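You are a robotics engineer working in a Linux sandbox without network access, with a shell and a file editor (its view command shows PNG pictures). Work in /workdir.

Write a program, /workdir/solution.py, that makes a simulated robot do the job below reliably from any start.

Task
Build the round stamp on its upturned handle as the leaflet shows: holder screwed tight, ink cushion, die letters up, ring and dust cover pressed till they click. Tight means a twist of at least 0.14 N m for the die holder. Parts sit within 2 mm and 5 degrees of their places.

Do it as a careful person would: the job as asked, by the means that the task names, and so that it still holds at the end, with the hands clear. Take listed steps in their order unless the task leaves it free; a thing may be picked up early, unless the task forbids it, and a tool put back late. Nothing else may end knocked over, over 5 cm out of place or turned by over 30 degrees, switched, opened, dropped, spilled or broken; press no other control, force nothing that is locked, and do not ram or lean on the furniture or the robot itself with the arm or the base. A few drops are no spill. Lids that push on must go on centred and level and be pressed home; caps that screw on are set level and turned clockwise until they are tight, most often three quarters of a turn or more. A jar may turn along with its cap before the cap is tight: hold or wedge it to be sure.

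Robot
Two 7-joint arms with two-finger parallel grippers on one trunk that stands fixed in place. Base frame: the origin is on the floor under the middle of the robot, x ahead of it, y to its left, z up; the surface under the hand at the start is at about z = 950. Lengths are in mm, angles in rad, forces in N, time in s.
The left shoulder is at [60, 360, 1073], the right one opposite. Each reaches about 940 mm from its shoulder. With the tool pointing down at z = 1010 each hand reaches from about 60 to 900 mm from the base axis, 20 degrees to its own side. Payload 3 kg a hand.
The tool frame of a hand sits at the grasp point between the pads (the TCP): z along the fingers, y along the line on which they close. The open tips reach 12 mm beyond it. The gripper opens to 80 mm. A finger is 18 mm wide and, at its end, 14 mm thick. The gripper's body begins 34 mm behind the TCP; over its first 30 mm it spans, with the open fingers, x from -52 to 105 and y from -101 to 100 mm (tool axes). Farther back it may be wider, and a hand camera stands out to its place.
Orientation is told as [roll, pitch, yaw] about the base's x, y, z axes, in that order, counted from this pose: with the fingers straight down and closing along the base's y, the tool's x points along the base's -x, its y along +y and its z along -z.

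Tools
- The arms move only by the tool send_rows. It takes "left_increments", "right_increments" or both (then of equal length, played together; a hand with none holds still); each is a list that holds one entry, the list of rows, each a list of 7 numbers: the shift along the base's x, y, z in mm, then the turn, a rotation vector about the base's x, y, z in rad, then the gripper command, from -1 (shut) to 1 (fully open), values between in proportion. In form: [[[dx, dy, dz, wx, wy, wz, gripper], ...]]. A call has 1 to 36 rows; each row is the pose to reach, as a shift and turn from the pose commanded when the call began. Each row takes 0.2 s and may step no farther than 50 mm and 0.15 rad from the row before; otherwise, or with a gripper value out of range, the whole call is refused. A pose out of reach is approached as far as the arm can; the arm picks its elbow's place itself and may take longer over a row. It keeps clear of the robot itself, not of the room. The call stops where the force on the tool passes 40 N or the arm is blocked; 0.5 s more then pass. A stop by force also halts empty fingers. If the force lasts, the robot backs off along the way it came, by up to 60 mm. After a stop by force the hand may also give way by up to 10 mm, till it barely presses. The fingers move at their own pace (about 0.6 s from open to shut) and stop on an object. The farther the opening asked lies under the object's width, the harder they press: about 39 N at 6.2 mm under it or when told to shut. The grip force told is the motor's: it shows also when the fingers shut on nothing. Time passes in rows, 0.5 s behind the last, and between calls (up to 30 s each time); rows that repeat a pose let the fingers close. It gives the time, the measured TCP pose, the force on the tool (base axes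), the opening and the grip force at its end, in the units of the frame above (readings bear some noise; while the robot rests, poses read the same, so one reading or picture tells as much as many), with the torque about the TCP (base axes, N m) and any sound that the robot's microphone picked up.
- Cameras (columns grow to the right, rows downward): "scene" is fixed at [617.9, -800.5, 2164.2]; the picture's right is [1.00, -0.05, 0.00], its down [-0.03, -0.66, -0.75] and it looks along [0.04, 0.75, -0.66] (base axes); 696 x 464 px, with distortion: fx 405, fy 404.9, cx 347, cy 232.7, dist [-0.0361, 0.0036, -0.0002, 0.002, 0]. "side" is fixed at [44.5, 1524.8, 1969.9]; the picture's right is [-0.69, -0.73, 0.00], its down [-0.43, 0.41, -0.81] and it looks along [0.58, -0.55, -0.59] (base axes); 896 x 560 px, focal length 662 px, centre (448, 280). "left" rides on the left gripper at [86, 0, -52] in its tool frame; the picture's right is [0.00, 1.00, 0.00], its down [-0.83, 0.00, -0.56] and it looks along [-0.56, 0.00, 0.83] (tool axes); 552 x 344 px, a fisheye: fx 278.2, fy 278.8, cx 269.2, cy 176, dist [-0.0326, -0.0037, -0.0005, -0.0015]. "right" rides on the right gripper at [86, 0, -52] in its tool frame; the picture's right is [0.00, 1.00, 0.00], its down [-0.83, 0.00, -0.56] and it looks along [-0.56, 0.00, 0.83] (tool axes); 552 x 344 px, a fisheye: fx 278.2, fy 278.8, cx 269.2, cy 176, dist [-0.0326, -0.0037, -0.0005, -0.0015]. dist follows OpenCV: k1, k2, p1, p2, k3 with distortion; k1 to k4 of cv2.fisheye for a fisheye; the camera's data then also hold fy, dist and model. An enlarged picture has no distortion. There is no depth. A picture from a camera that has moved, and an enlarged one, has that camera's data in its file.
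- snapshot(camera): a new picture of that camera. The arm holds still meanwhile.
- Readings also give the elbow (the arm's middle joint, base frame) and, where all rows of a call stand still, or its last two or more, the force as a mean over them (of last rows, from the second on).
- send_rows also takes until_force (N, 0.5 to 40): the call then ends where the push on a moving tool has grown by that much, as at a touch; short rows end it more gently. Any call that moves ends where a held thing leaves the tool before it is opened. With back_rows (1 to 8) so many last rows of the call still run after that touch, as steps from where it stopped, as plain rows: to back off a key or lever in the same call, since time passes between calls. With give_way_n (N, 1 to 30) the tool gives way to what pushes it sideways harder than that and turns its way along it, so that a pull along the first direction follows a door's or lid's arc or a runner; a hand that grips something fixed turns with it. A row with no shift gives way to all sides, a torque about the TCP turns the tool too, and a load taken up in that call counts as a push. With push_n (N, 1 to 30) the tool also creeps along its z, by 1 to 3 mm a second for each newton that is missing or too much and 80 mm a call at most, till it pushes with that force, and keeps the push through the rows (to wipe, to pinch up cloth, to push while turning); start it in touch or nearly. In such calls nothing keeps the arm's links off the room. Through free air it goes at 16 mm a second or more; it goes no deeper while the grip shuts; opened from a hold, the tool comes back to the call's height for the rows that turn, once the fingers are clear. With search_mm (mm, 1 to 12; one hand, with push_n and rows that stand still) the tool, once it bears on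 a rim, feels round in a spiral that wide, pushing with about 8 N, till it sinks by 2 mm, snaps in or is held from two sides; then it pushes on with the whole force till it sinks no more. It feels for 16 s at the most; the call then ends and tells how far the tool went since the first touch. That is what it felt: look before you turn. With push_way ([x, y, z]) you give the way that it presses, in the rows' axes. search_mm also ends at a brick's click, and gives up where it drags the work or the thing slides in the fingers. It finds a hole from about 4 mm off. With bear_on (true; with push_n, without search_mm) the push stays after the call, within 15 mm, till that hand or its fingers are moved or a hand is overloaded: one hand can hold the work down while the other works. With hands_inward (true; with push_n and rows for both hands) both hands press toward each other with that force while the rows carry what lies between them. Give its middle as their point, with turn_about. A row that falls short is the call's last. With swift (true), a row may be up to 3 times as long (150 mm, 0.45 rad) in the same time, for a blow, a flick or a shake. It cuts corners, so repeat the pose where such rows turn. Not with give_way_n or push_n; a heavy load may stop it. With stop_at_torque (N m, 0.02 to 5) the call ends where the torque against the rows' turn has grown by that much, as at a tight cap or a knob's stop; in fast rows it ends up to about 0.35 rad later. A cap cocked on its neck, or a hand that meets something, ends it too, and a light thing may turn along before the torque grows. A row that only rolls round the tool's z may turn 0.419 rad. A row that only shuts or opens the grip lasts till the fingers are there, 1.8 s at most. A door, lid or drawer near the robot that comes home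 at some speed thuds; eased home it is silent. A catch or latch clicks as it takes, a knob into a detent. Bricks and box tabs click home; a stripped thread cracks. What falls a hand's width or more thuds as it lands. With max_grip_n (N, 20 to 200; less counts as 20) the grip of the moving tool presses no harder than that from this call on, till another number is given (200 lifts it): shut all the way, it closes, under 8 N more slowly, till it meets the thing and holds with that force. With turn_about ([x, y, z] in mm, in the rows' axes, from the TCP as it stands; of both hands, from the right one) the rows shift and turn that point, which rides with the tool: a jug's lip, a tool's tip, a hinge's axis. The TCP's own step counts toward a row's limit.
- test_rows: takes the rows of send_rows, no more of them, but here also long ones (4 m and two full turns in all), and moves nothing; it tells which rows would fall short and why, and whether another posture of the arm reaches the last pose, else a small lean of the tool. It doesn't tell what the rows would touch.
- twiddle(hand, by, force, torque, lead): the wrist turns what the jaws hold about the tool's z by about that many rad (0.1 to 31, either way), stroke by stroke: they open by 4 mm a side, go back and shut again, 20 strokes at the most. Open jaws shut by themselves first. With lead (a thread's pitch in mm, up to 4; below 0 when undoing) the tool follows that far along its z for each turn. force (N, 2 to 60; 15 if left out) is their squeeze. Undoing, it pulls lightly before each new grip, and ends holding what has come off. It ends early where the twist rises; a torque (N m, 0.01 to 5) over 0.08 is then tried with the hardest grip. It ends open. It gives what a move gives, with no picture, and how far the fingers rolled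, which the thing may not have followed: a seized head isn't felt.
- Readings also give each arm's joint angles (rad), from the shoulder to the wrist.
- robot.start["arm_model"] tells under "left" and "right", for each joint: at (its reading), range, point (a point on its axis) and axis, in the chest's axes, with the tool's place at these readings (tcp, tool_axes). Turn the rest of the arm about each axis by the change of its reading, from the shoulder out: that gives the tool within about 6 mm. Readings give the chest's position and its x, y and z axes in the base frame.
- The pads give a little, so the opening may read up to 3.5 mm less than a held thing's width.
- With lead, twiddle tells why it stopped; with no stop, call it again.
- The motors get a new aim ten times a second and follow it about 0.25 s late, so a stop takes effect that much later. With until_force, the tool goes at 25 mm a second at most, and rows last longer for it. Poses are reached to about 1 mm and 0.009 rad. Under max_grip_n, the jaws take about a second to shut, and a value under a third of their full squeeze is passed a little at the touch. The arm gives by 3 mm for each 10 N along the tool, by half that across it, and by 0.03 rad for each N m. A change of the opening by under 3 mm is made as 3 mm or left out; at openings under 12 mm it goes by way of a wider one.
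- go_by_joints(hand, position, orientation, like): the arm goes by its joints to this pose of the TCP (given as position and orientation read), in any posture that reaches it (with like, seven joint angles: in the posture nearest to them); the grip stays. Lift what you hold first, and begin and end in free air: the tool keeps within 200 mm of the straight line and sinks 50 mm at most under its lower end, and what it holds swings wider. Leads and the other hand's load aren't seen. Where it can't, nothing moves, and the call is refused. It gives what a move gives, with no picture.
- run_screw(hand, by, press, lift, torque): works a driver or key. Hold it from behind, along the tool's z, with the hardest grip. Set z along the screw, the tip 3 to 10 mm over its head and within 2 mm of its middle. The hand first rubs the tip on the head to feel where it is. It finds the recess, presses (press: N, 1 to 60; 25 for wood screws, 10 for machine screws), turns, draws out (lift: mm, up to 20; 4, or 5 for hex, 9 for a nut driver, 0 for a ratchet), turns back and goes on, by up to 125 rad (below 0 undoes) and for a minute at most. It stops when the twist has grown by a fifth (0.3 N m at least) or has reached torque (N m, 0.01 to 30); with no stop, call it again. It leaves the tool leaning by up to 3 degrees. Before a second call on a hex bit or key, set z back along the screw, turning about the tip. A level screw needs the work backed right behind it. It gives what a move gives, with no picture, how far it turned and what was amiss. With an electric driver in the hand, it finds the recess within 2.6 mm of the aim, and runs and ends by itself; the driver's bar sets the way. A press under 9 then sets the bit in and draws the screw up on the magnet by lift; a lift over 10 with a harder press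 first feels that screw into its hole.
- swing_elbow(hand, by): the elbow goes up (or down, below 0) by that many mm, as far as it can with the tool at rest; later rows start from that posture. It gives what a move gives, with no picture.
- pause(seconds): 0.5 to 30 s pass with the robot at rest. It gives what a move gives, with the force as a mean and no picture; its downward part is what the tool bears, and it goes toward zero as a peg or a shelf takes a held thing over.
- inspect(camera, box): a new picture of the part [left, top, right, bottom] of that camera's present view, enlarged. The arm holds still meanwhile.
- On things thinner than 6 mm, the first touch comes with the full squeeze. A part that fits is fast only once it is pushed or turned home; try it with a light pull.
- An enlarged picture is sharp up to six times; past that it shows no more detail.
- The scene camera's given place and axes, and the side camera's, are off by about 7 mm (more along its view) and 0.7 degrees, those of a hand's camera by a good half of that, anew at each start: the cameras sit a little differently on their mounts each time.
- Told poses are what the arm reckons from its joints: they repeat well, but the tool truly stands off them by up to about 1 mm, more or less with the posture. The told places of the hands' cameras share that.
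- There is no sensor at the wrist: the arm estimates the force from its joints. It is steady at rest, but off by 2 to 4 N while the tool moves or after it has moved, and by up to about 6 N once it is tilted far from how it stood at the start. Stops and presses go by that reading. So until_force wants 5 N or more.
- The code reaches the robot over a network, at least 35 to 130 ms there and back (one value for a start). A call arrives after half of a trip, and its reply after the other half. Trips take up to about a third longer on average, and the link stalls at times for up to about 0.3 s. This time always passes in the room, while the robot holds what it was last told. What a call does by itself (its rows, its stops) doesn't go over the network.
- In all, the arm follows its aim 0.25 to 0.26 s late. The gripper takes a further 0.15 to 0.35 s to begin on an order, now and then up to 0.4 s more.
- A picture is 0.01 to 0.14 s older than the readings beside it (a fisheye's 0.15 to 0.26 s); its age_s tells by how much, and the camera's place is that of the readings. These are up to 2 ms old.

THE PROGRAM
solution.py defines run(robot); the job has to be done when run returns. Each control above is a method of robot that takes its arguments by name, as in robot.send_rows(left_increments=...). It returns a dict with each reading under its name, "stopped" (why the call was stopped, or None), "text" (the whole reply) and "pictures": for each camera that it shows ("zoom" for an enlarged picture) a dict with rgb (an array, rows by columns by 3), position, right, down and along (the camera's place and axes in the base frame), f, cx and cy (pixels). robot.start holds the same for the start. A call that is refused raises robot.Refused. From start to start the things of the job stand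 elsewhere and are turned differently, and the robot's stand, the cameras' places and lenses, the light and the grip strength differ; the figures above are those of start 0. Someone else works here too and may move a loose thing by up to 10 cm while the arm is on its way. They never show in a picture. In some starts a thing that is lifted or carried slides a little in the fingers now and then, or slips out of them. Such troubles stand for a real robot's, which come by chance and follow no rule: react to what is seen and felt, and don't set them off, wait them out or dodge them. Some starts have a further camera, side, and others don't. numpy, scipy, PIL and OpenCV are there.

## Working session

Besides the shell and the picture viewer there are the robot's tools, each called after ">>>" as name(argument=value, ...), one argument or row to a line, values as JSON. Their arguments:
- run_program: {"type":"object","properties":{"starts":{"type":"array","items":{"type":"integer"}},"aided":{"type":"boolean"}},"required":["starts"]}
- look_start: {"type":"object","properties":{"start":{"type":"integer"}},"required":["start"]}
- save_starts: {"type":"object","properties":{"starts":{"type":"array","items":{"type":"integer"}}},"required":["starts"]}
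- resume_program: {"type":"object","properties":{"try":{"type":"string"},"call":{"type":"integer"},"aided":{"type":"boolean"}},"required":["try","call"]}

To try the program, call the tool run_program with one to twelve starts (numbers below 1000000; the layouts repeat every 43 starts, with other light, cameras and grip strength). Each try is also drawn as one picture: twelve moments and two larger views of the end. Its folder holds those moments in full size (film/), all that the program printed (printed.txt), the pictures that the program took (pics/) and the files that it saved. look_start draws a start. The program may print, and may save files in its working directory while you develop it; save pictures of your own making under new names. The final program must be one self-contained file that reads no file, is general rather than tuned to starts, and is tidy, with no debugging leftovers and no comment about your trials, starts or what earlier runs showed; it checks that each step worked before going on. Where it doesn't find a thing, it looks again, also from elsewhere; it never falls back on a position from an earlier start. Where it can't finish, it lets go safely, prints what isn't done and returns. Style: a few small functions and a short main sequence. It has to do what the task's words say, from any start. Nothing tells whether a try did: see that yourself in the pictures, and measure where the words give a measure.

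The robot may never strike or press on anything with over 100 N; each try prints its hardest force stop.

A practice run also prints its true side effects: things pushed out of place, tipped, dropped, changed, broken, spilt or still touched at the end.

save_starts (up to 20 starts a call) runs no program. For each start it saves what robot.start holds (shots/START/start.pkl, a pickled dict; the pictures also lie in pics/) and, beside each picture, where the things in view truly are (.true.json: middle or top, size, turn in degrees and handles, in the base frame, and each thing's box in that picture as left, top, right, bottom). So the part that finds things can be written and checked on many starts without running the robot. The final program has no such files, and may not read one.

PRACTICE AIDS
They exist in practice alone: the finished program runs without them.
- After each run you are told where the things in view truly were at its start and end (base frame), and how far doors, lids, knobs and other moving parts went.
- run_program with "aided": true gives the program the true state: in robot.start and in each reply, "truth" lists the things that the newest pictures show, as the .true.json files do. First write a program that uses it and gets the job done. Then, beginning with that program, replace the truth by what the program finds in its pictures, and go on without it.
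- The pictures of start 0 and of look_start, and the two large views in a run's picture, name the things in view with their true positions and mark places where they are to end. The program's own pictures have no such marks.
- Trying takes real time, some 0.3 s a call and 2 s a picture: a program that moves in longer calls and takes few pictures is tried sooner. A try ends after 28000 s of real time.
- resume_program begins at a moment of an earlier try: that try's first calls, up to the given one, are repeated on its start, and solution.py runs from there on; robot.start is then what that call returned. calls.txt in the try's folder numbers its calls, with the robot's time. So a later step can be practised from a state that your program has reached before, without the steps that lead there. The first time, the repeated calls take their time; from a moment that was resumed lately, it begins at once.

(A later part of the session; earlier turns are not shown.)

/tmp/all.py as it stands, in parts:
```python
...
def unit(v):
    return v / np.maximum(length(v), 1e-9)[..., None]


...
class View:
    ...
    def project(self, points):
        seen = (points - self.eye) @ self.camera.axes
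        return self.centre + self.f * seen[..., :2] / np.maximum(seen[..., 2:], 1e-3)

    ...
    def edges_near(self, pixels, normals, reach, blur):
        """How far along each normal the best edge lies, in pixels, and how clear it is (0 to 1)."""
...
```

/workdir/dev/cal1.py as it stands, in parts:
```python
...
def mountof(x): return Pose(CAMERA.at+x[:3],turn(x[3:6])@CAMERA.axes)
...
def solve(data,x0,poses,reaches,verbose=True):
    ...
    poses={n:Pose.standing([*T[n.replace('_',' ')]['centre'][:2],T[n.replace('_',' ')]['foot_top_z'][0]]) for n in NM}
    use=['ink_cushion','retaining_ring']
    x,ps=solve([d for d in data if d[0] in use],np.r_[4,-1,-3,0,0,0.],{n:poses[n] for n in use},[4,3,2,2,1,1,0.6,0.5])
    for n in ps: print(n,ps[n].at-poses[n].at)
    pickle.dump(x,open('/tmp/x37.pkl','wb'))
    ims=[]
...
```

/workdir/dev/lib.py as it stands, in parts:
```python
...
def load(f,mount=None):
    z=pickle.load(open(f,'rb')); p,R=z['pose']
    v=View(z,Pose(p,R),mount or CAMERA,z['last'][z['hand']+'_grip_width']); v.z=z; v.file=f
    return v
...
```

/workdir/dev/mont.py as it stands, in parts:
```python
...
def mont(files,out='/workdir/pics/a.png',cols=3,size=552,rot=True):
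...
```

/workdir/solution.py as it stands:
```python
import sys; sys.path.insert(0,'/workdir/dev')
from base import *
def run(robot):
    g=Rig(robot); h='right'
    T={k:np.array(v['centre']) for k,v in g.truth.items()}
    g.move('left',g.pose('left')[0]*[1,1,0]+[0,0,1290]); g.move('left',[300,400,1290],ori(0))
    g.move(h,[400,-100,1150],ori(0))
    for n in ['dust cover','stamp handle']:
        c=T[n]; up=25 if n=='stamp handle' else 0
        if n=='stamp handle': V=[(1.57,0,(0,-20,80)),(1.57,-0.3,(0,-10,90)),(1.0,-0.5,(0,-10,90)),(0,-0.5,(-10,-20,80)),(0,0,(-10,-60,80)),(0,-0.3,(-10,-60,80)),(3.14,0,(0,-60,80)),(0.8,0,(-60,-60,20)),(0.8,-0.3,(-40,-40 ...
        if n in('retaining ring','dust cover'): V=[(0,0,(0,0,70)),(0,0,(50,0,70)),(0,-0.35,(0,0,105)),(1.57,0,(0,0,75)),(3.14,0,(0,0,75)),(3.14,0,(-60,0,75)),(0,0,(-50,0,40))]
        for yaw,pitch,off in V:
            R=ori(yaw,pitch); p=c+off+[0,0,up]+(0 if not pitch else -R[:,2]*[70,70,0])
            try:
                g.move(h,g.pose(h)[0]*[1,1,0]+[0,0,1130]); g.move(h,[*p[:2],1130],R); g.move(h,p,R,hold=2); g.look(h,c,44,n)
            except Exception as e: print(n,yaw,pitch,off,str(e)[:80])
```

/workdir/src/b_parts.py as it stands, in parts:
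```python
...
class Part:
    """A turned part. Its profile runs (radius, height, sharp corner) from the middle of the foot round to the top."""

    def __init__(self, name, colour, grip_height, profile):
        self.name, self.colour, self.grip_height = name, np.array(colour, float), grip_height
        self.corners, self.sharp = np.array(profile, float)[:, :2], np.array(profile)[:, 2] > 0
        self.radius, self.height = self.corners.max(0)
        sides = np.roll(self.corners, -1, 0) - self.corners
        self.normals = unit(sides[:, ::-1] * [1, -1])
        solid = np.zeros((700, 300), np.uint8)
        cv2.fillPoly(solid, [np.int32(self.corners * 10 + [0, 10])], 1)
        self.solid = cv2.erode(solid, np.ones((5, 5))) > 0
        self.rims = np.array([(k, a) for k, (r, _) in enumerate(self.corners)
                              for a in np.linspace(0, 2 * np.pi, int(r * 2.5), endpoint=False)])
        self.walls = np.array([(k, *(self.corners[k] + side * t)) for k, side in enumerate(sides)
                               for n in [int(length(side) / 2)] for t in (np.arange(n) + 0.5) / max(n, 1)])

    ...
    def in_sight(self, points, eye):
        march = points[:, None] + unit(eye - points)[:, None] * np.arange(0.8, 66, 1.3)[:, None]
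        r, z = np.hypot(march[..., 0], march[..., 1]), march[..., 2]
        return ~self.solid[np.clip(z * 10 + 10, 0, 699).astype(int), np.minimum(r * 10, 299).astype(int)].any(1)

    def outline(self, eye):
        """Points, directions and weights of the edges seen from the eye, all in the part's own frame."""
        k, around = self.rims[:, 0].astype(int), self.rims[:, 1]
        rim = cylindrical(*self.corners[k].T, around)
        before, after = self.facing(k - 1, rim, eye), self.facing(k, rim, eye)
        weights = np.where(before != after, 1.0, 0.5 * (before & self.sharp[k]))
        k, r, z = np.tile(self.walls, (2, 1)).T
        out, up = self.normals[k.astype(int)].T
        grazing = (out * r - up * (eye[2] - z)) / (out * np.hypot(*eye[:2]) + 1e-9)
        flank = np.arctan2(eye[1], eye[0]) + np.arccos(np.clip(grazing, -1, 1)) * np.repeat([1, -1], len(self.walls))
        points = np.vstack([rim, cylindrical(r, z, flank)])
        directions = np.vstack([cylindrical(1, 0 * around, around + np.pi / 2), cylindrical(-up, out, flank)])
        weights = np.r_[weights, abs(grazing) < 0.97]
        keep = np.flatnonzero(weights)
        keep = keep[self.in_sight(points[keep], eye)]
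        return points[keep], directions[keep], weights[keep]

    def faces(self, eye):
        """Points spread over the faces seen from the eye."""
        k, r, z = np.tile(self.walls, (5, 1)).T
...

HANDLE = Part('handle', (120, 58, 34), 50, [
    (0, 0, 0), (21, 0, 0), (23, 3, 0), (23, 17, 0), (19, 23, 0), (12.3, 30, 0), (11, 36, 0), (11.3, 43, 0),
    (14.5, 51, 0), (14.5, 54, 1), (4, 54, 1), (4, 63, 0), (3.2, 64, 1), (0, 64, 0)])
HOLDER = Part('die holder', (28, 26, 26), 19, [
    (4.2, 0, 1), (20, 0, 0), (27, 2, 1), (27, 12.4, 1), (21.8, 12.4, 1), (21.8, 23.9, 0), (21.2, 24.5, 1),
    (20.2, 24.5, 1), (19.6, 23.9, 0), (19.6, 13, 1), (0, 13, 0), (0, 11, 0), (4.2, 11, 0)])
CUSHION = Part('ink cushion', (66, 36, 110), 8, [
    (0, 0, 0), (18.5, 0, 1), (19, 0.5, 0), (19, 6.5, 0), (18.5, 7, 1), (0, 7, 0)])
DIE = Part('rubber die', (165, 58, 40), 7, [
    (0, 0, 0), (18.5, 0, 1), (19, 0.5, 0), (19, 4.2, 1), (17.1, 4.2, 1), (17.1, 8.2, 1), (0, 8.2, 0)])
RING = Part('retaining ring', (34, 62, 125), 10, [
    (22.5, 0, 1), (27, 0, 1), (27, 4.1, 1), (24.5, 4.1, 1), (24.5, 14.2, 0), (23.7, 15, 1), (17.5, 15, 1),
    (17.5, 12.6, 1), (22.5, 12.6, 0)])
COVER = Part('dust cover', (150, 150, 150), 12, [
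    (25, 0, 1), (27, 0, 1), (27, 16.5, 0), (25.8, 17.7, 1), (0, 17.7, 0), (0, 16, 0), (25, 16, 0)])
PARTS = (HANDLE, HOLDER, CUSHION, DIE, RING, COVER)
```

View /workdir/pics/a.png

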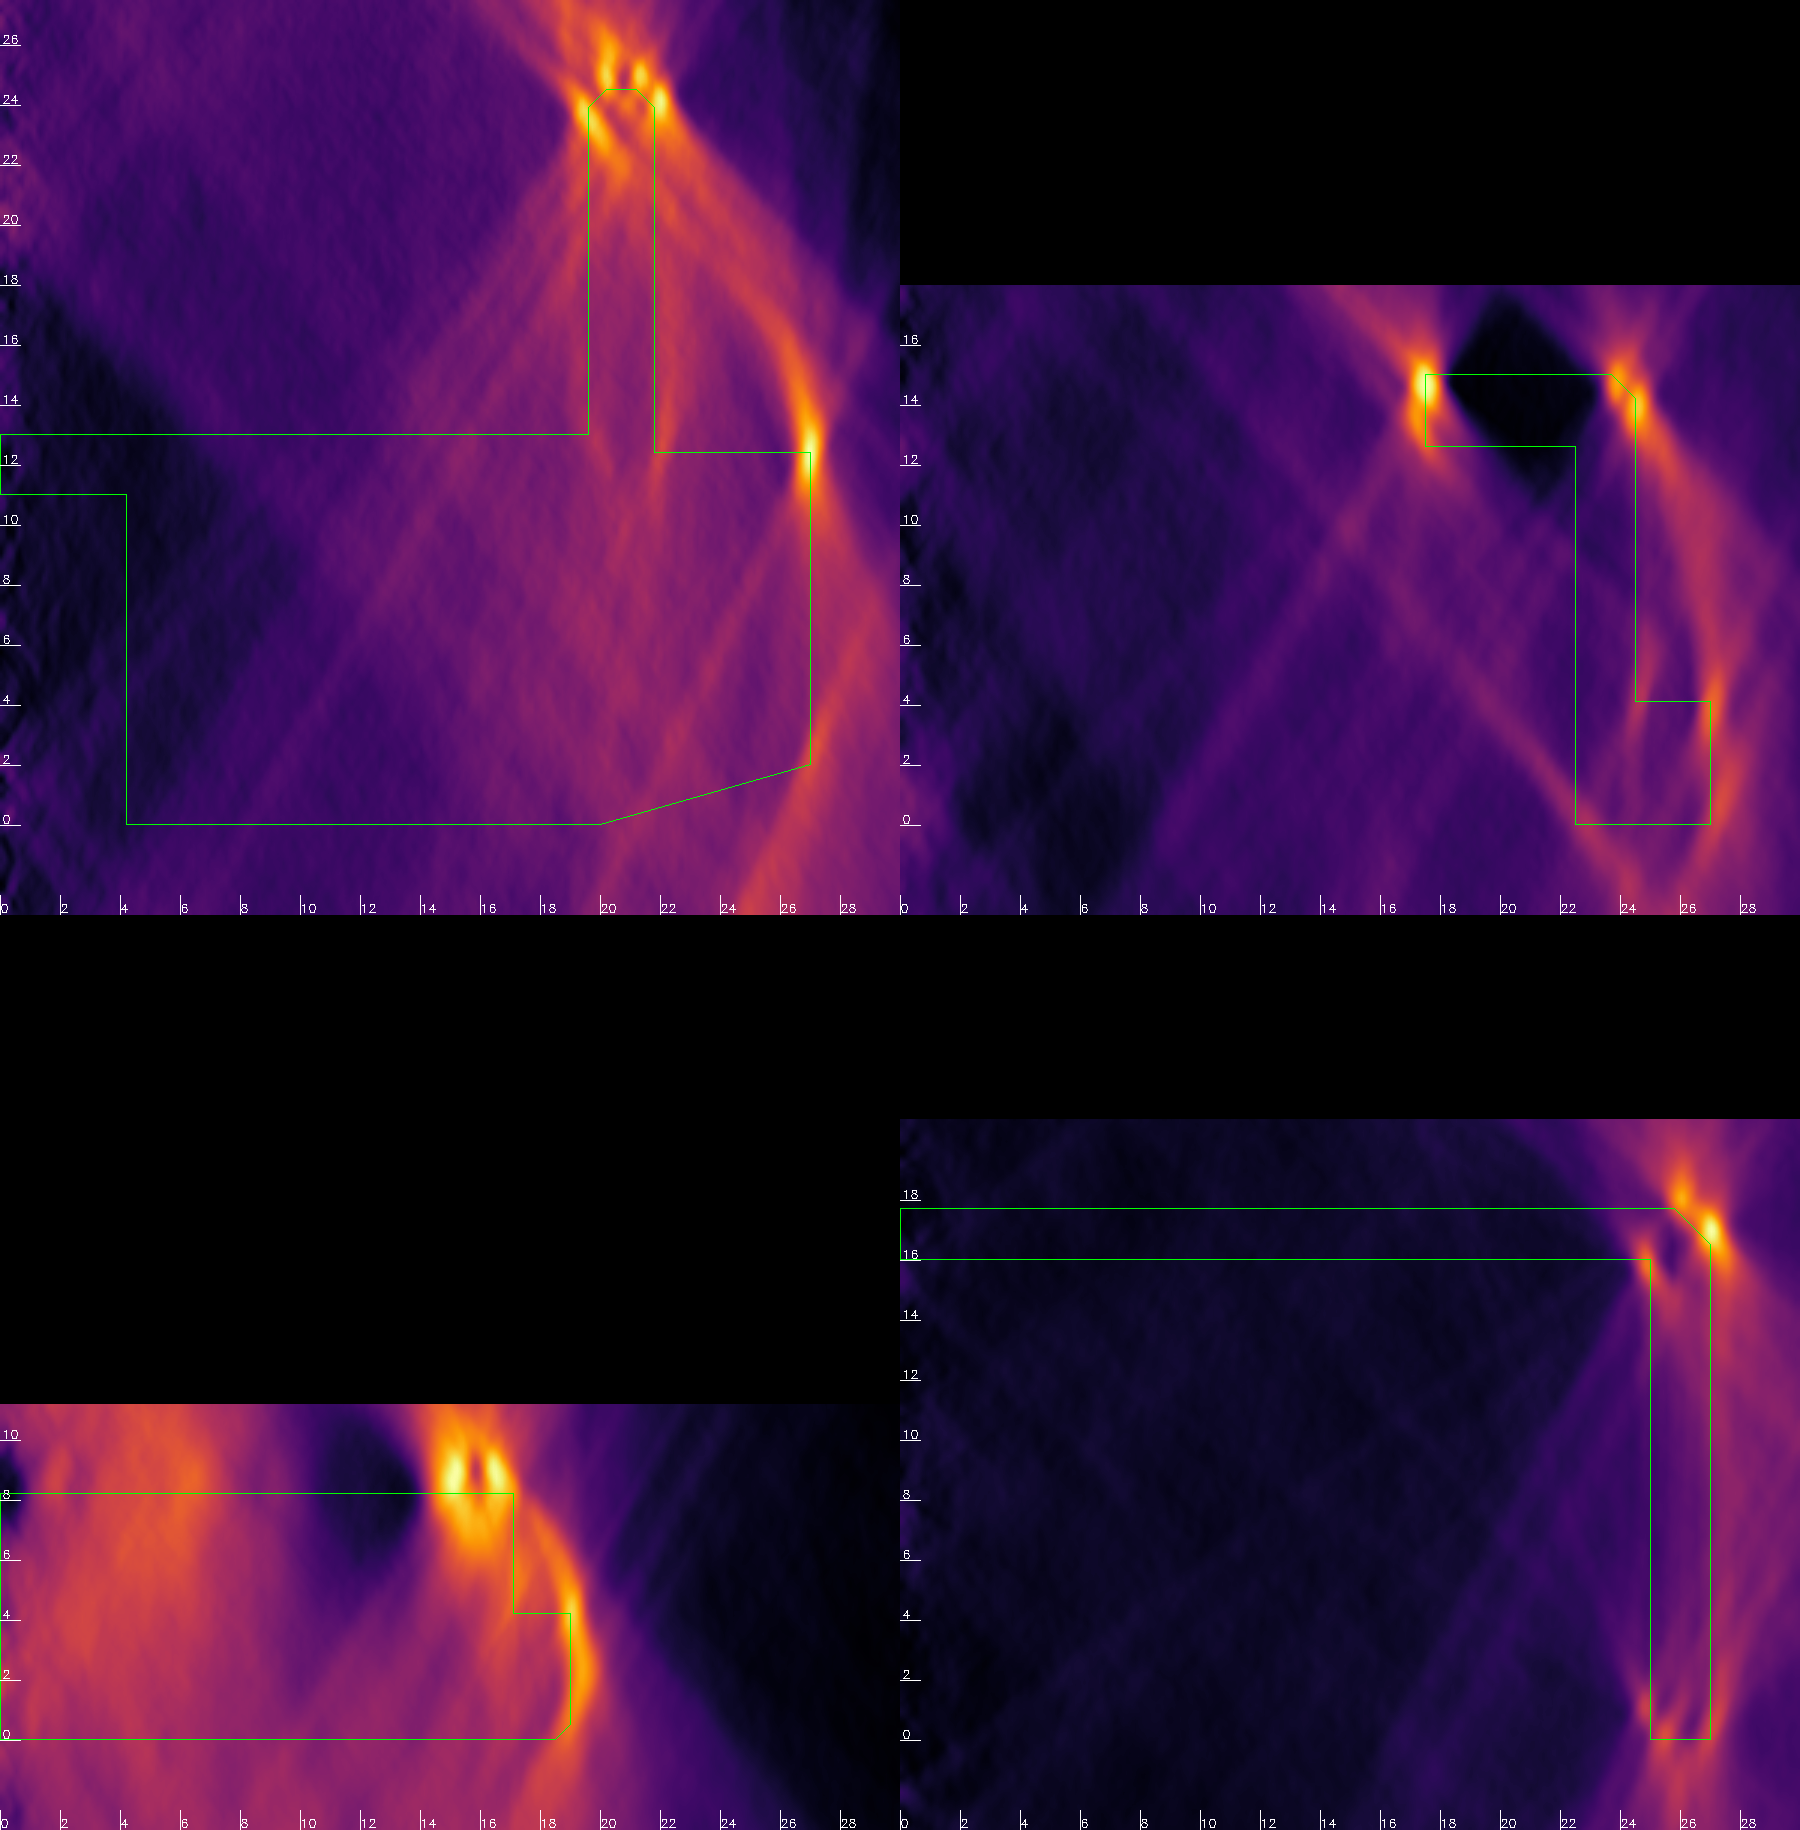

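```bash
cd /workdir; python3 dev/prof1.py stamp_handle ink_cushion | sed 's/np.float64//g' | cut -c1-200
```

```text
stamp_handle [((22.5), (-0.2), (0.69)), ((2.1), (1.6), (0.35)), ((22.9), (3.5), (0.5)), ((23.0), (4.5), (0.49)), ((22.9), (5.3), (0.49)), ((5.7), (5.4), (0.35)), ((23.0), (6.4), (0.49)), ((25.1), (7.1
ink_cushion [((19.3), (1.8), (0.6)), ((19.5), (2.6), (0.59)), ((19.0), (6.6), (1.0))]
```

View /workdir/pics/a.png

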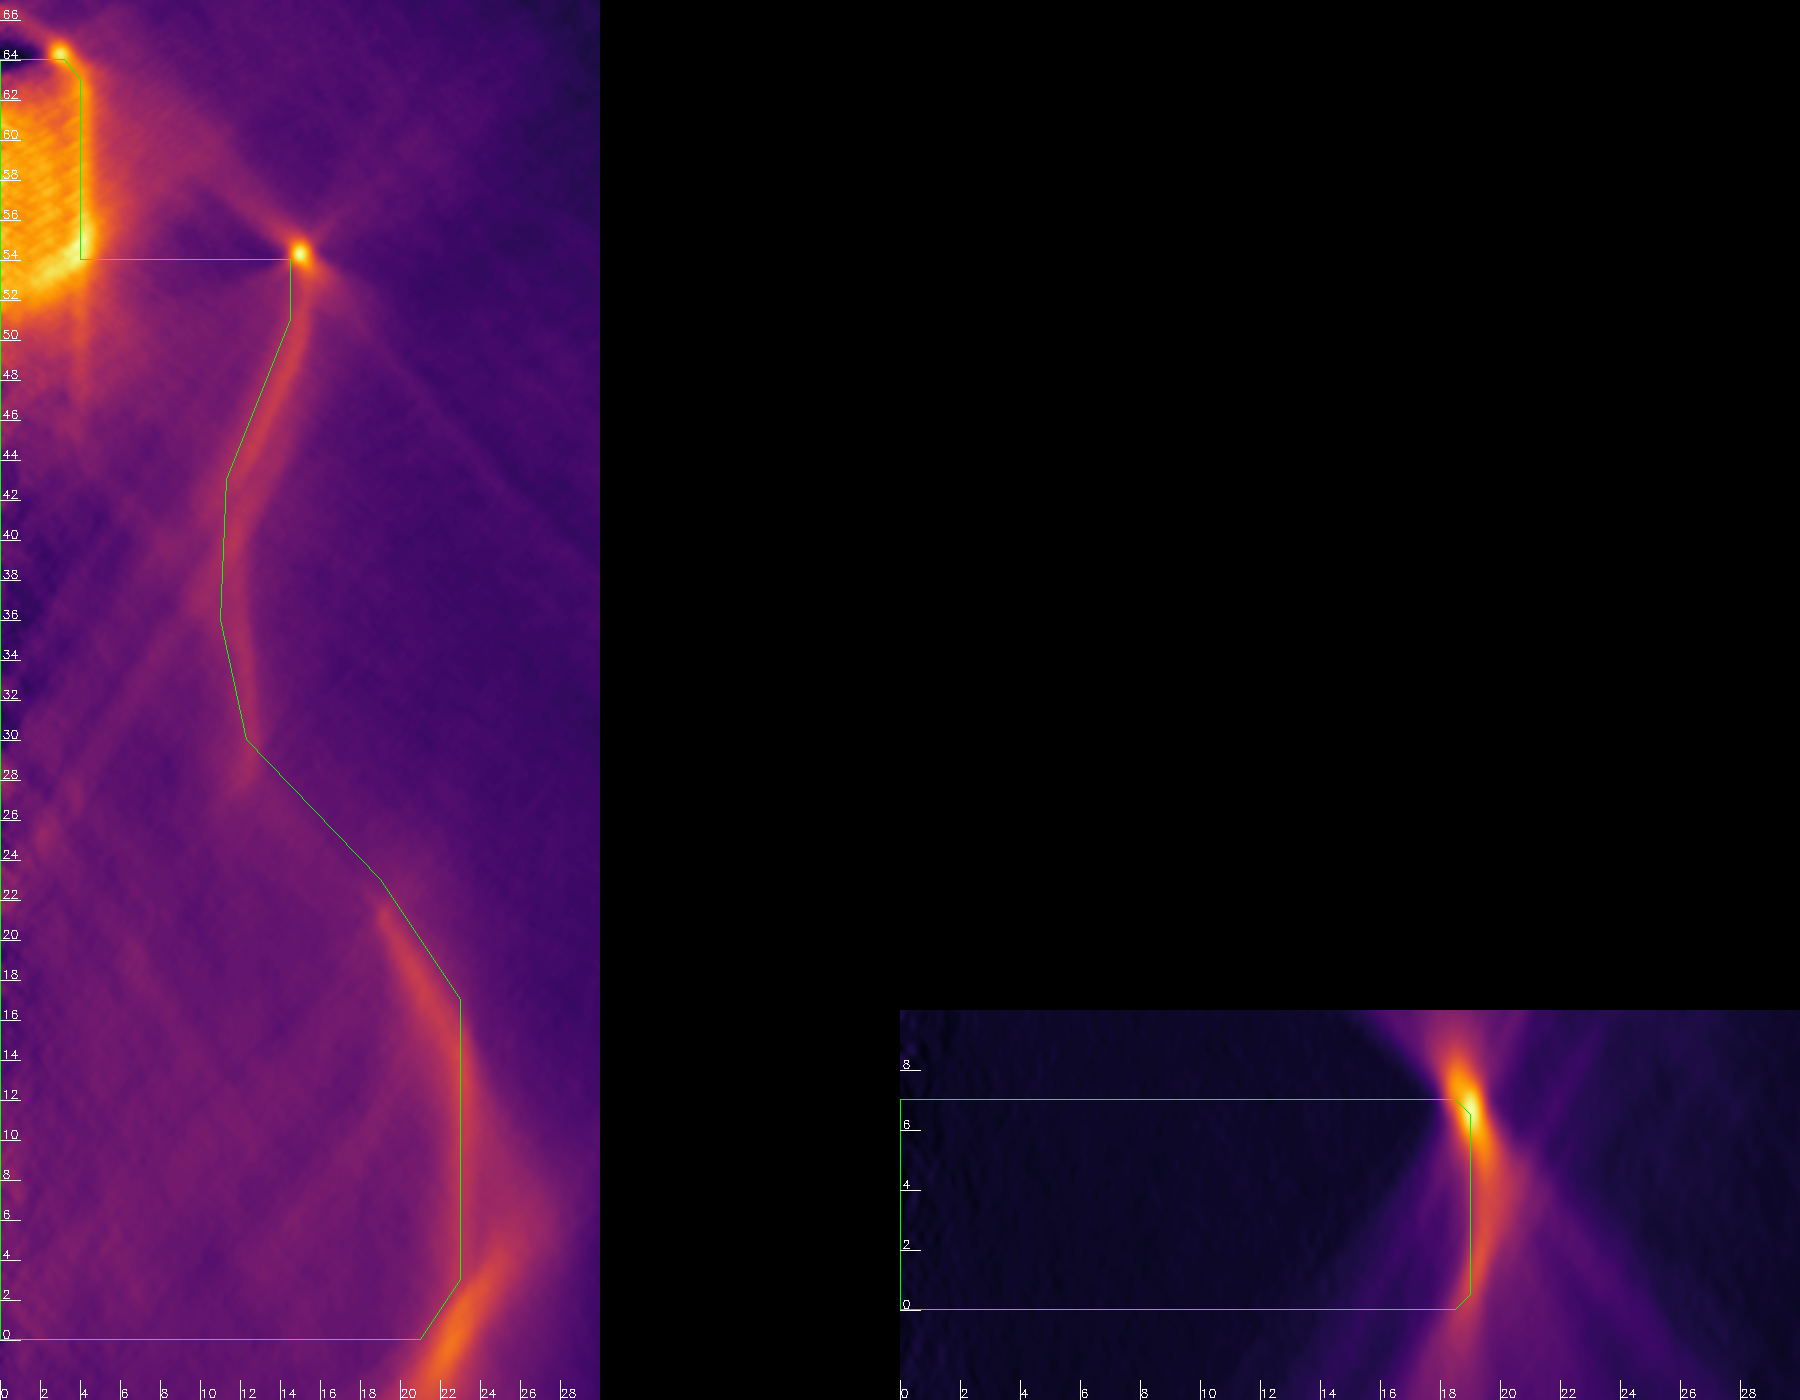

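```bash
cd /workdir; python3 - <<'E'
import re
s=open('src/b_parts.py').read()
i=s.index("HANDLE = Part(")
s=s[:i]+'''HANDLE = Part('handle', (120, 58, 34), 50, [
    (0, 0, 0), (22, 0, 0), (23, 1.2, 0), (23, 14, 0), (19.3, 21.3, 0), (12.5, 28, 0), (11.5, 40, 0), (15, 50, 0),
    (15, 54, 1), (4, 54, 1), (4, 63, 0), (3, 64, 1), (0, 64, 0)])
HOLDER = Part('die holder', (28, 26, 26), 19, [
    (4.2, 0, 1), (20, 0, 0), (27, 2, 1), (27, 12.2, 1), (22, 12.2, 1), (22, 23.8, 1), (21.3, 24.5, 1),
    (20.2, 24.5, 1), (19.5, 23.6, 1), (19.5, 13, 1), (0, 13, 0), (0, 11, 0), (4.2, 11, 0)])
CUSHION = Part('ink cushion', (66, 36, 110), 8, [
    (0, 0, 0), (18.6, 0, 1), (19, 0.4, 0), (19, 6.6, 1), (18.6, 7, 0), (0, 7, 0)])
DIE = Part('rubber die', (165, 58, 40), 7, [
    (0, 0, 0), (18.6, 0, 1), (19, 0.4, 0), (19, 4.1, 1), (17, 4.1, 1), (17, 7.8, 0), (16.4, 8.6, 1), (15.1, 8.6, 1),
    (0, 8.5, 0)])
RING = Part('retaining ring', (34, 62, 125), 10, [
    (22.8, 0, 1), (27, 0, 1), (27, 3.9, 1), (24.5, 3.9, 1), (24.5, 14, 1), (23.8, 14.8, 1), (17.5, 14.8, 1),
    (17.5, 13, 1), (22.2, 13, 0), (22.2, 0.6, 0)])
COVER = Part('dust cover', (150, 150, 150), 12, [
    (25.6, 0, 0), (27, 0, 1), (27, 16.8, 1), (26, 17.8, 1), (0, 17.8, 0), (0, 15.8, 0), (24.8, 15.8, 1),
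    (24.8, 0.9, 1)], clear=True)
PARTS = (HANDLE, HOLDER, CUSHION, DIE, RING, COVER)
'''
s=s.replace("def __init__(self, name, colour, grip_height, profile):\n        self.name, self.colour, self.grip_height = name, np.array(colour, float), grip_height",
"def __init__(self, name, colour, grip_height, profile, clear=False):\n        self.name, self.colour, self.grip_height, self.clear = name, np.array(colour, float), grip_height, clear")
s=s.replace("""        keep = np.flatnonzero(weights)
        keep = keep[self.in_sight(points[keep], eye)]
        return""","""        keep = np.flatnonzero(weights)
        weights[keep] *= self.in_sight(points[keep], eye)
        if self.clear:
            weights[:len(rim)] = np.maximum(weights[:len(rim)], 0.25 * self.sharp[self.rims[:, 0].astype(int)])
        keep = weights > 0
        return""")
open('src/b_parts.py','w').write(s)
E
sed -i "s/use=\['ink_cushion','retaining_ring'\]/use=list(NM)/; s/np.r_\[4,-1,-3,0,0,0.\]/np.r_[3.75,-.65,-3.9,0,0.005,0.]/; s/\[4,3,2,2,1,1,0.6,0.5\]/[1.5,1,1,0.6,0.5,.5,.5]/" dev/cal1.py; python3 dev/cal1.py
cat > dev/pads2.py <<'E'
from cal1 import *
x=pickle.load(open('/tmp/x37.pkl','rb'))
fs=sorted(glob.glob('runs/022_start37/*pads.pkl')); ims=[]
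for f in fs[:3]:
    v=load(f,mountof(x)); print(v.opening,v.f)
    c=v.tool([0,v.opening/2+6,0]); u=v.project(c); size=640; k=v.f*17/((c-v.eye)@v.camera.z)/(size/2)
    for sg in(1,-1):
        c=v.tool([0,sg*(v.opening/2+5),0]); u=v.project(c)
        M=np.array([[k,0,u[0]-k*size/2],[0,k,u[1]-k*size/2]])
        im=cv2.warpAffine(v.z['rgb'][...,::-1],M,(size,size),flags=cv2.INTER_CUBIC|cv2.WARP_INVERSE_MAP); im=((im/255.)**0.55*255).astype(np.uint8)
        for xx in(-9,9):
          for yy in(0,9.5):
            for zz in(-5.4,11):
                q=(v.project(v.tool([xx,sg*(v.opening/2+yy),zz]))-M[:,2])/k; cv2.circle(im,tuple(np.int32(q)),2,(0,255,0),-1); cv2.putText(im,f'{xx},{yy},{zz}',tuple(np.int32(q)+3),0,0.35,(0,255,255),1)
        ims.append(im)
mont([ims[i] for i in(0,2,4,1,3,5)],cols=3,size=640,rot=False)
E
python3 dev/pads2.py
```

```text
1.5 [ 3.84 -0.8  -3.76] [-0.02  0.26  0.05] 0.289
1 [ 4.1  -0.93 -3.73] [-0.05  0.16  0.07] 0.2
1 [ 4.21 -0.98 -3.72] [-0.08  0.11  0.08] 0.188
0.6 [ 4.27 -0.98 -3.75] [-0.08  0.08  0.09] 0.14
0.5 [ 4.29 -0.99 -3.78] [-0.09  0.08  0.09] 0.128
0.5 [ 4.3  -0.98 -3.79] [-0.09  0.08  0.09] 0.127
0.5 [ 4.3  -0.99 -3.79] [-0.09  0.08  0.09] 0.127
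rubber_die [-0.12 -0.13  0.98]
ink_cushion [ 0.74 -0.    0.81]
die_holder [-0.13  0.21  0.91]
retaining_ring [0.38 0.17 0.62]
dust_cover [0.7  0.38 0.88]
stamp_handle [0.35 0.15 0.98]
rubber_die [-0.11 -0.12  0.95] 0.8563828440058434
     [ 0.63 -0.08 -0.42] [-1.31  0.1 ] 0.89
     [-0.01 -0.09 -0.24] [ 0.38 -0.87] 0.88
     [ 0.27 -0.12 -0.16] [-0.45  0.1 ] 0.86
     [-0.11  0.27 -0.45] [-0.13 -0.92] 0.89
     [-0.04  0.31 -0.43] [-0.13 -0.53] 0.91
     [-0.24  0.14 -0.19] [ 0.26 -0.05] 0.89
     [-0.02  0.   -0.7 ] [ 0.87 -0.1 ] 0.88
     [ 0.18 -0.35 -0.59] [-0.56  0.96] 0.9
ink_cushion [ 0.75 -0.    0.8 ] 0.8825115087965988
     [ 0.7   0.04 -0.33] [-0.01 -0.05] 0.96
     [-0.09  0.08 -0.37] [-0.43  0.19] 0.99
     [ 0.42 -0.03 -0.32] [ 0.08 -0.12] 0.95
     [ 0.05  0.36 -0.46] [-0.07  0.02] 0.96
     [-0.3   0.13 -0.12] [-0.26 -0.52] 0.98
     [-0.3   0.   -0.84] [-0.21 -0.02] 0.96
     [-0.15 -0.14 -0.69] [ 0.41 -0.01] 0.98
     [ 0.06 -0.31 -0.5 ] [-0.06 -0.18] 0.95
die_holder [-0.13  0.21  0.91] 0.8021648747126447
     [ 0.11 -0.08 -0.28] [-0.23  0.  ] 0.88
     [ 0.28 -0.17  0.18] [-0.05  0.09] 0.79
     [-0.06 -0.05  0.15] [-0.23 -0.12] 0.84
     [ 0.03 -0.13  0.1 ] [-0.06  0.  ] 0.85
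     [0.05 0.3  0.15] [-0.19 -0.47] 0.81
     [-0.1   0.12 -0.25] [-0.07 -0.22] 0.86
     [-0.2   0.19 -0.32] [ 0.13 -0.16] 0.81
     [ 0.01 -0.26 -0.18] [-0.23  0.18] 0.83
retaining_ring [0.39 0.17 0.64] 0.8486373725292208
     [-0.05  0.07  0.2 ] [-0.44 -0.03] 0.91
     [-0.06 -0.06  0.53] [-0.75  0.01] 0.85
     [0.11 0.29 0.04] [-0.53 -0.02] 0.91
     [-0.04 -0.09  0.03] [-0.12 -0.24] 0.9
     [-0.03 -0.   -0.22] [ 0.23 -0.2 ] 0.9
     [-0.08 -0.1   0.19] [0.31 0.01] 0.89
dust_cover [0.69 0.38 0.89] 0.6101847609480013
     [ 0.14  0.07 -0.05] [-0.22  0.12] 0.62
     [-0.29  0.19  0.39] [-0.24  0.14] 0.63
     [ 0.11 -0.14 -0.1 ] [-0.09  0.01] 0.6
     [-0.04 -0.05 -0.06] [-0.32 -0.02] 0.71
     [-0.11 -0.2  -0.17] [-0.25 -0.1 ] 0.7
     [0.26 0.17 0.4 ] [-0.3  0. ] 0.73
     [ 0.33  0.04 -0.17] [-0.03 -0.01] 0.61
stamp_handle [0.37 0.17 0.92] 0.729472900833807
     [-0.1   0.34 -1.1 ] [-0.2  0.7] 0.79
     [ 0.1   0.45 -1.13] [-0.21  1.03] 0.77
     [ 0.44  0.53 -0.81] [0.32 1.05] 0.76
     [-0.1   0.16  0.05] [0.45 0.09] 0.83
     [ 0.23  0.15 -1.29] [0.58 0.45] 0.77
     [ 0.21  0.05 -0.64] [1.02 0.43] 0.77
     [-0.16  0.24 -0.96] [-0.76  0.3 ] 0.8
     [-0.11 -0.35 -0.36] [0.93 0.98] 0.72
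     [ 0.95  0.86 -0.53] [0.37 0.15] 0.74
80.0 361.1
52.1 518.1
19.9 870.5
```

View /workdir/pics/a.png

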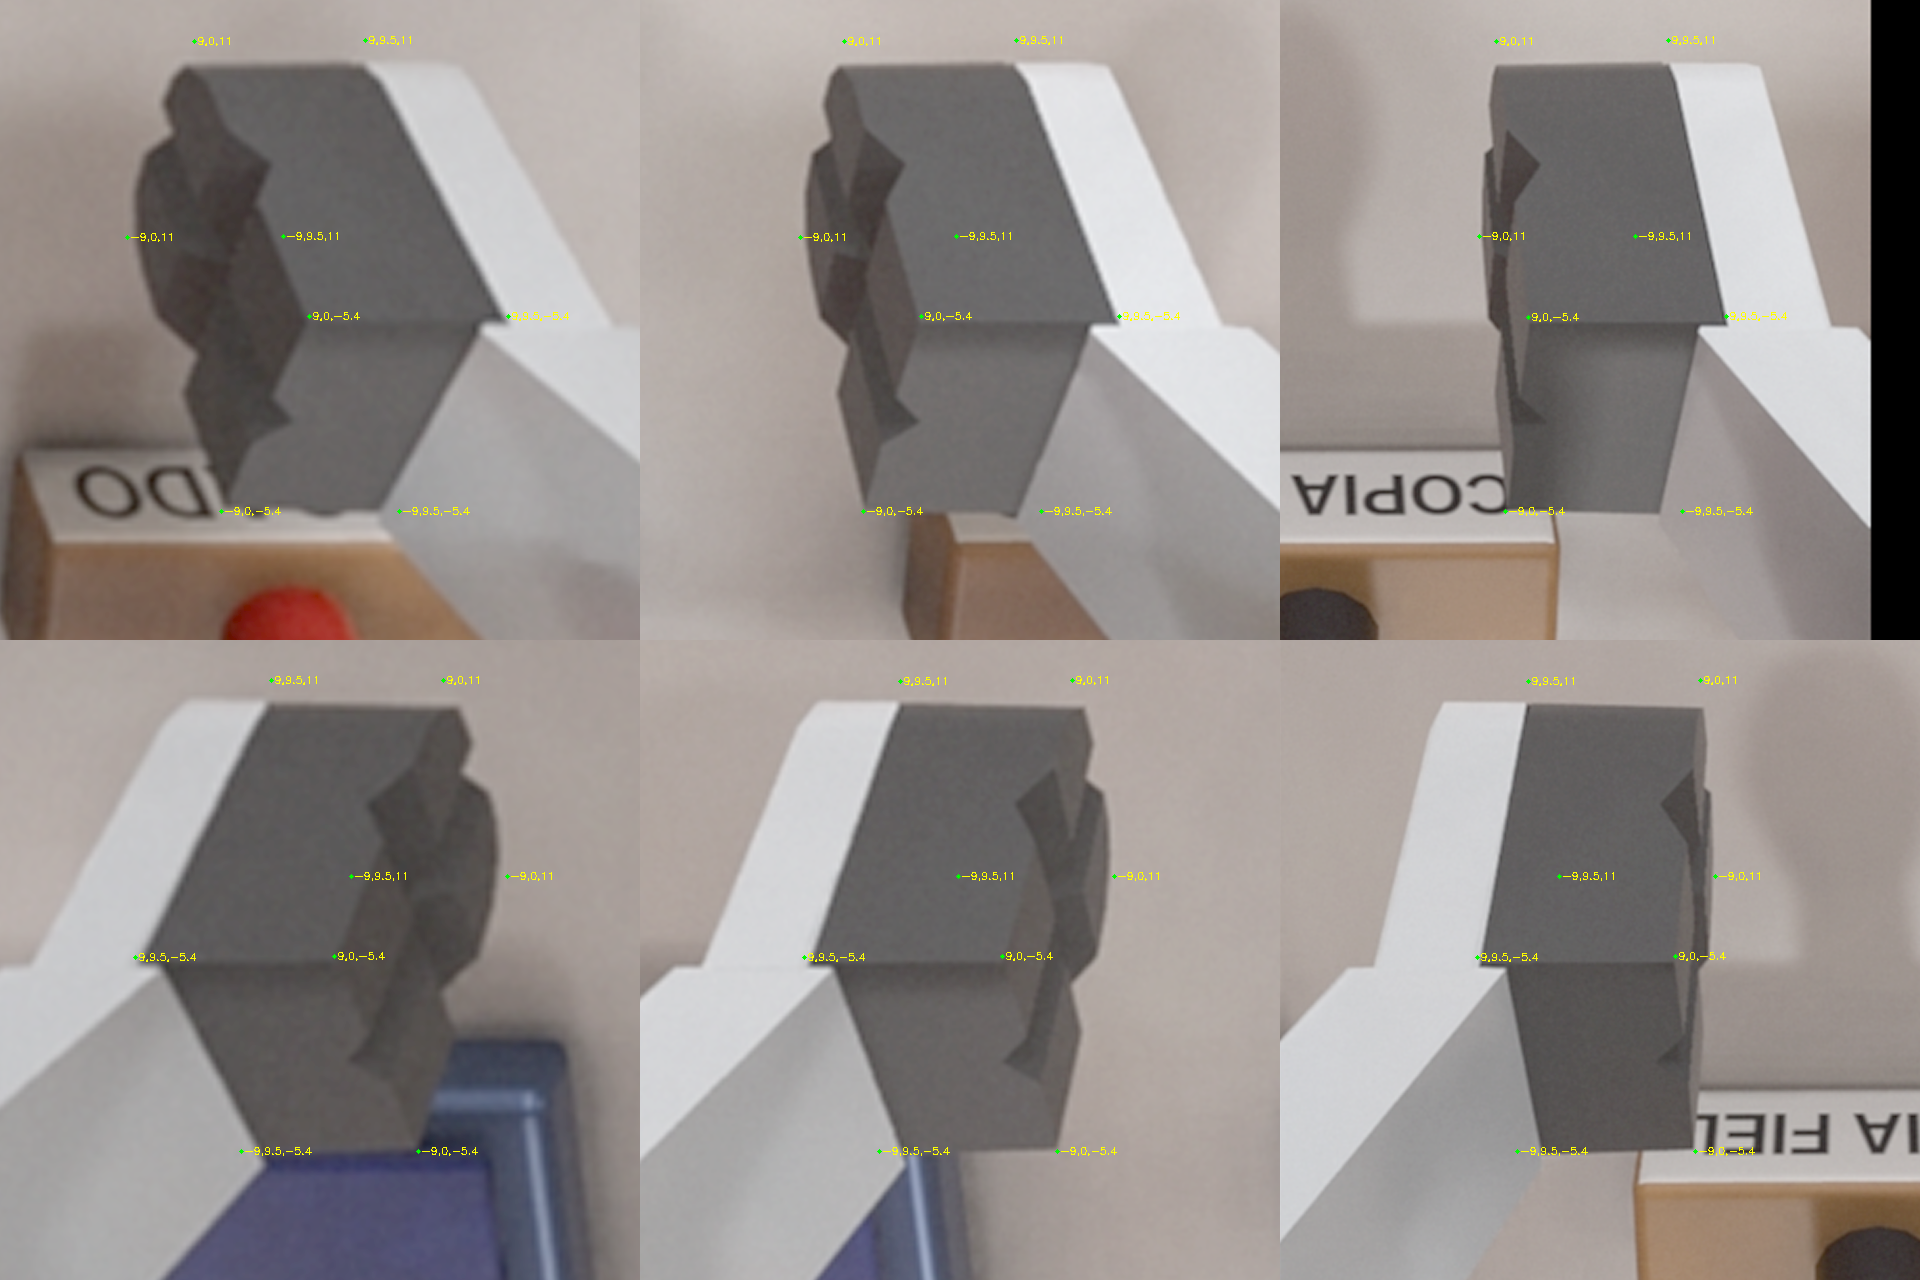

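```bash
cd /workdir; cat > dev/pads3.py <<'E'
from cal1 import *
x=pickle.load(open('/tmp/x37.pkl','rb'))
vs=[load(f,mountof(x)) for f in sorted(glob.glob('runs/022_start37/*pads.pkl'))]
E={'E1':([9,1.5,-5.7],[9,7,-5.7],[2]),'E2':([9,9.3,-4.5],[9,9.3,7],[0,1]),'E3':([-8,7.8,-5.7],[7,7.8,-5.7],[1,2]),'E4':([8.6,1,9.2],[8.6,8.5,9.2],[2]),
'E5':([-9,1,-5.7],[-9,7,-5.7],[2]),'E6':([8.8,14.3,-4.5],[8.8,14.3,6],[0,1]),'E7':([-9,0,-5],[-9,0,0.5],[0,1]),'E8':([9,0,-5],[9,0,0],[0,1]),'E9':([9,10,-6.0],[9,13.5,-6.0],[2])}
for n,(a,b,free) in E.items():
    a,b=np.array(a,float),np.array(b,float); d=np.zeros(3)
    for reach in(1,0.6,0.4,0.3):
        J=[];e=[];W=[]
        for v in vs:
            for sg in(1,-1):
                P=(a+d+np.linspace(0,1,12)[:,None]*(b-a)+[0,v.opening/2,0])*[1,sg,1]; Pw=v.tool(P); D=v.tool.axes@(unit(b-a)*[1,sg,1])
                px=v.project(Pw); nn=unit(v.project(Pw+0.1*D)-px)[:,::-1]*[1,-1]; per=v.f/100
                off,cl=v.edges_near(px,nn,max(1.2,reach*per),max(0.9,0.16*per))
                J.append(np.stack([((v.project(v.tool(P+np.eye(3)[k]*[1,sg,1]*0.1))-px)*nn).sum(1)*10/per for k in free],1)); e.append(off/per); W.append(cl*np.exp(-(off/per/reach)**2))
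        J,e,W=np.vstack(J),np.concatenate(e),np.concatenate(W)
        s=np.linalg.solve((J.T*W)@J+np.eye(len(free))*0.01,(J.T*W)@e); d[free]+=s
    print(n,a+d,b+d,'w',W.mean().round(2),'res per view/side',((e*W).reshape(8,12).sum(1)/(W.reshape(8,12).sum(1)+1e-6)))
E
python3 dev/pads3.py; ls runs/020_start1/*.pkl | xargs -n1 basename | tr '\n' ' '
```

```text
E1 [ 9.    1.5  -5.63] [ 9.    7.   -5.63] w 0.91 res per view/side [ 0.04  0.    0.    0.02 -0.03  0.04  0.04 -0.02]
E2 [ 8.59  9.48 -4.5 ] [8.59 9.48 7.  ] w 0.97 res per view/side [-0.01  0.02  0.02 -0.1  -0.06 -0.01 -0.01  0.02]
E3 [-8.    8.12 -5.8 ] [ 7.    8.12 -5.8 ] w 0.98 res per view/side [ 0.02  0.04  0.03 -0.05 -0.02  0.01  0.01  0.04]
E4 [8.6  1.   9.71] [8.6  8.5  9.71] w 0.97 res per view/side [0.01 0.02 0.04 0.02 0.04 0.03 0.   0.01]
E5 [-9.    1.   -5.43] [-9.    7.   -5.43] w 0.87 res per view/side [-0.04  0.01 -0.   -0.05  0.03 -0.03 -0.03  0.01]
E6 [ 8.75 14.38 -4.5 ] [ 8.75 14.38  6.  ] w 0.91 res per view/side [ 0.05  0.08  0.1  -0.01  0.02  0.05  0.05  0.09]
E7 [-8.82  0.05 -5.  ] [-8.82  0.05  0.5 ] w 0.91 res per view/side [-0.02  0.01  0.05 -0.03  0.04  0.06 -0.01  0.  ]
E8 [ 9.69 -0.48 -5.  ] [ 9.69 -0.48  0.  ] w 0.75 res per view/side [ 0.09  0.06 -0.06  0.13  0.01 -0.04  0.1   0.06]
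E9 [ 9.   10.   -6.08] [ 9.   13.5  -6.08] w 0.1 res per view/side [-0.07  0.02 -0.    0.11 -0.03 -0.03  0.01  0.  ]
001_padsL.pkl 002_down.pkl 003_down.pkl 004_down.pkl 005_mid.pkl 006_down.pkl 007_down.pkl 008_down.pkl 009_down.pkl 010_mid.pkl 011_pads.pkl 012_down.pkl 013_down.pkl 014_down.pkl 015_down.pkl 016_mid.pkl 017_pads.pkl 018_down.pkl 019_far_rubber_die.pkl 020_far_ink_cushion.pkl 021_far_die_holder.pkl 022_far_retaining_ring.pkl 023_far_dust_cover.pkl 024_far_stamp_handle.pkl 025_rubber_die.pkl 026_ink_cushion.pkl 027_die_holder.pkl 028_retaining_ring.pkl 029_dust_cover.pkl 
```

```bash
cd /workdir; python3 - <<'E'
import pickle,numpy as np
for s in (0,7,20,33):
    S=pickle.load(open(f'shots/{s}/start.pkl','rb'))
    if s==0:
        print(S.keys()); print(S['arm_model']['right']); print({k:v for k,v in S['pictures']['right'].items() if k!='rgb'})
    print(S['chest position'],[ (j['point'],j['range']) for j in (S['arm_model']['left']['joints'] if 'joints' in S['arm_model']['left'] else [])][1::5], S['pictures']['right']['f'],S['pictures']['right']['rgb'].shape)
E
cat runs/020_start1/solution.py; cat runs/015_start37/solution.py
```

```text
dict_keys(['stopped', 'text', 't', 'left_position', 'left_orientation', 'left_ft_force', 'left_torque', 'left_grip_width', 'left_finger_force', 'left_joint angles', 'left_elbow', 'right_position', 'right_orientation', 'right_ft_force', 'right_torque', 'right_grip_width', 'right_finger_force', 'right_joint angles', 'right_elbow', 'chest position', 'chest axes', 'pictures', 'arm_model'])
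{'at': [0.16546, -0.32009, 0.15848, 2.07432, 0.05114, 1.38352, 0.30561], 'range': [[-2.86234, 2.86234], [-1.72788, 1.72788], [-2.86234, 2.86234], [0.10472, 3.03687], [-2.86234, 2.86234], [-0.57596, 3.12414], [-3.64774, 2.07694]], 'point': [[60.0, -360.0, 0.0], [60.0, -360.0, 0.0], [-38.1, -376.4, 299.9], [36.0, -350.8, 325.6], [409.1, -228.4, 335.2], [409.1, -228.4, 335.2], [493.0, -201.8, 228.2]], 'axis': [[0.0, 0.0, 1.0], [-0.1647, 0.9864, 0.0], [-0.3104, -0.0518, 0.9492], [-0.3103, 0.9494, -0.0496], [0.9368, 0.2965, -0.1859], [-0.3016, 0.9534, 0.0005], [0.0001, 0.0006, -1.0]], 'slides': [False, False, False, False, False, False, False], 'tcp': [493.0, -201.7, 128.2], 'tool_axes': [[-1.0, -0.0008, -0.0001], [-0.0008, 1.0, 0.0006], [0.0001, 0.0006, -1.0]]}
{'position': array([ 405.6, -200.4, 1253.1]), 'right': array([-1.e-04,  1.e+00,  8.e-04]), 'down': array([ 8.277e-01, -5.000e-04,  5.612e-01]), 'along': array([ 5.612e-01,  7.000e-04, -8.277e-01]), 'f': 278.2, 'cx': 269.2, 'cy': 176.0, 'fy': 278.8, 'dist': array([-0.0326, -0.0037, -0.0005, -0.0015]), 'model': 'fisheye', 'age_s': 0.161}
[-0.1, -0.1, 1073.1] [] 278.2 (344, 552, 3)
[-0.1, -0.2, 1072.9] [] 278.2 (344, 552, 3)
[-0.0, -0.1, 1073.1] [] 278.2 (344, 552, 3)
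[-0.1, -0.1, 1073.0] [] 278.2 (344, 552, 3)
import sys; sys.path.insert(0,'/workdir/dev')
from base import *
def run(robot):
    g=Rig(robot); h='right'
    def full(name,box=[40,0,500,344]):
        rep=g.note(robot.inspect(camera=h,box=box)); return g.save(rep['pictures']['zoom'],h,name)
    for k in('left','right'): g.move(k,g.pose(k)[0]*[1,1,0]+[0,0,1290])
    D=Rot.from_rotvec([0,-0.55,0]).as_matrix()@ori(np.pi)
    g.move('left',[400,300,1290],ori(-np.pi),hold=2); g.move('left',[500,300,1270],D,hold=2)
    p,R=g.pose('left'); g.look('left',p+R@[0,0,3],56,'padsL')
    g.move('left',[300,400,1290],ori(-np.pi/2),hold=2)
    g.move(h,[450,-100,1280],ori(np.pi))
    for i,(x0,y0) in enumerate([(420,-100),(560,0),(620,-200)]):
        for k,(dx,dy) in enumerate([(0,0),(0,60),(60,60),(60,0)]):
            g.move(h,[x0+dx,y0+dy,1270],D,hold=2); full('down')
            if k==2: full('mid',[119,0,419,300])
            if k==2 and i>0: p,R=g.pose(h); g.look(h,p+R@[0,0,3],56,'pads')
    T={k:v for k,v in g.truth.items()}
    for n in['rubber die','ink cushion','die holder','retaining ring','dust cover','stamp handle']:
        g.look(h,np.array(T[n]['centre']),60,'far '+n)
    rng=np.random.default_rng(int(robot.start['right_position'][0]*10))
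    for n in['rubber die','ink cushion','die holder','retaining ring','dust cover','stamp handle']:
        c=np.array(T[n]['centre']); d=c[:2]-[60,-360]; az=np.arctan2(d[1],d[0]); r=np.hypot(*d)
        if r>850: continue
        lean=0.0 if r<700 else 0.4
        R=Rot.from_rotvec(np.array([np.sin(az),-np.cos(az),0])*lean).as_matrix()@ori(np.pi+az*0.3 if lean else rng.choice([0,np.pi/2,np.pi]))
        if n=='stamp handle': R=Rot.from_rotvec([0.45,0,0]).as_matrix()@ori(np.pi/2)
        if n=='stamp handle' and r>760: continue
        p=c-R[:,2]*(115 if n=='stamp handle' else 90)
        g.move(h,[*(p[:2]-0.1*d),1250],R); g.move(h,p,R,hold=2); g.look(h,c,55,n); g.move(h,[*(p[:2]-0.1*d),1250],R)
import sys; sys.path.insert(0,'/workdir/dev')
from base import *
def run(robot):
    g=Rig(robot); h='right'
    g.note(robot.pause(seconds=0.5)); g.g={'left':1,'right':-1}
    def tr(tag,rep):
        g.look(h,g.pose(h)[0]-[0,0,30],50,tag)
        a,b=[g.truth[n] for n in('stamp handle','die holder')]
        print(tag,'Tz',rep['right_torque'][2],rep['left_torque'][2],'yaw',rep['right_orientation'][2],(rep['stopped'] or '')[30:90],a['yaw'],b['yaw'],'rel',(b['yaw']-a['yaw'])%360, [l for l in rep['text'].split('\n') if 'heard' in l])
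    for k in range(8):
        F=g.last[h+'_ft_force'][2]
        if F<4: break
        g.rows(h,[[0,0,(F-2)*0.3,0,0,0,-1]]*2)
    g.move('left',[380,200,1130],ori(-np.pi/2,-0.9))
    g.move(h,[380,-80,1031+140],ori(1.5),step=20,fine=True)
    for thr in (0.05,0.08,0.12,0.16):
        o=[]
        for k in range(4):
            rep=g.rows(h,[[0,0,0,0,0,-0.03*(i+1),-1] for i in range(20)],stop_at_torque=thr)
            o.append(round(1.5-rep['right_orientation'][2],2)); g.move(h,[380,-80,1171],ori(1.5))
        print('free',thr,o)
    g.move(h,[380,-80,1171],ori(1.5),fine=True)
    R=ori(-np.pi/2,-np.pi/2+0.1)
    g.move('left',[380,10,1110],R); g.look('left',[380,-80,1120],50,'pre')
    g.move('left',[380,-78,1102],R,step=15,fine=True)
    rep=g.move('left',g=-1,hold=4); print(g.brief(rep,'left')); tr('held',rep)
    for k in range(24):
        rep=g.rows(h,[[0,0,0,0,0,-0.035*(i+1),-1] for i in range(2)]); tr('step',rep)
```

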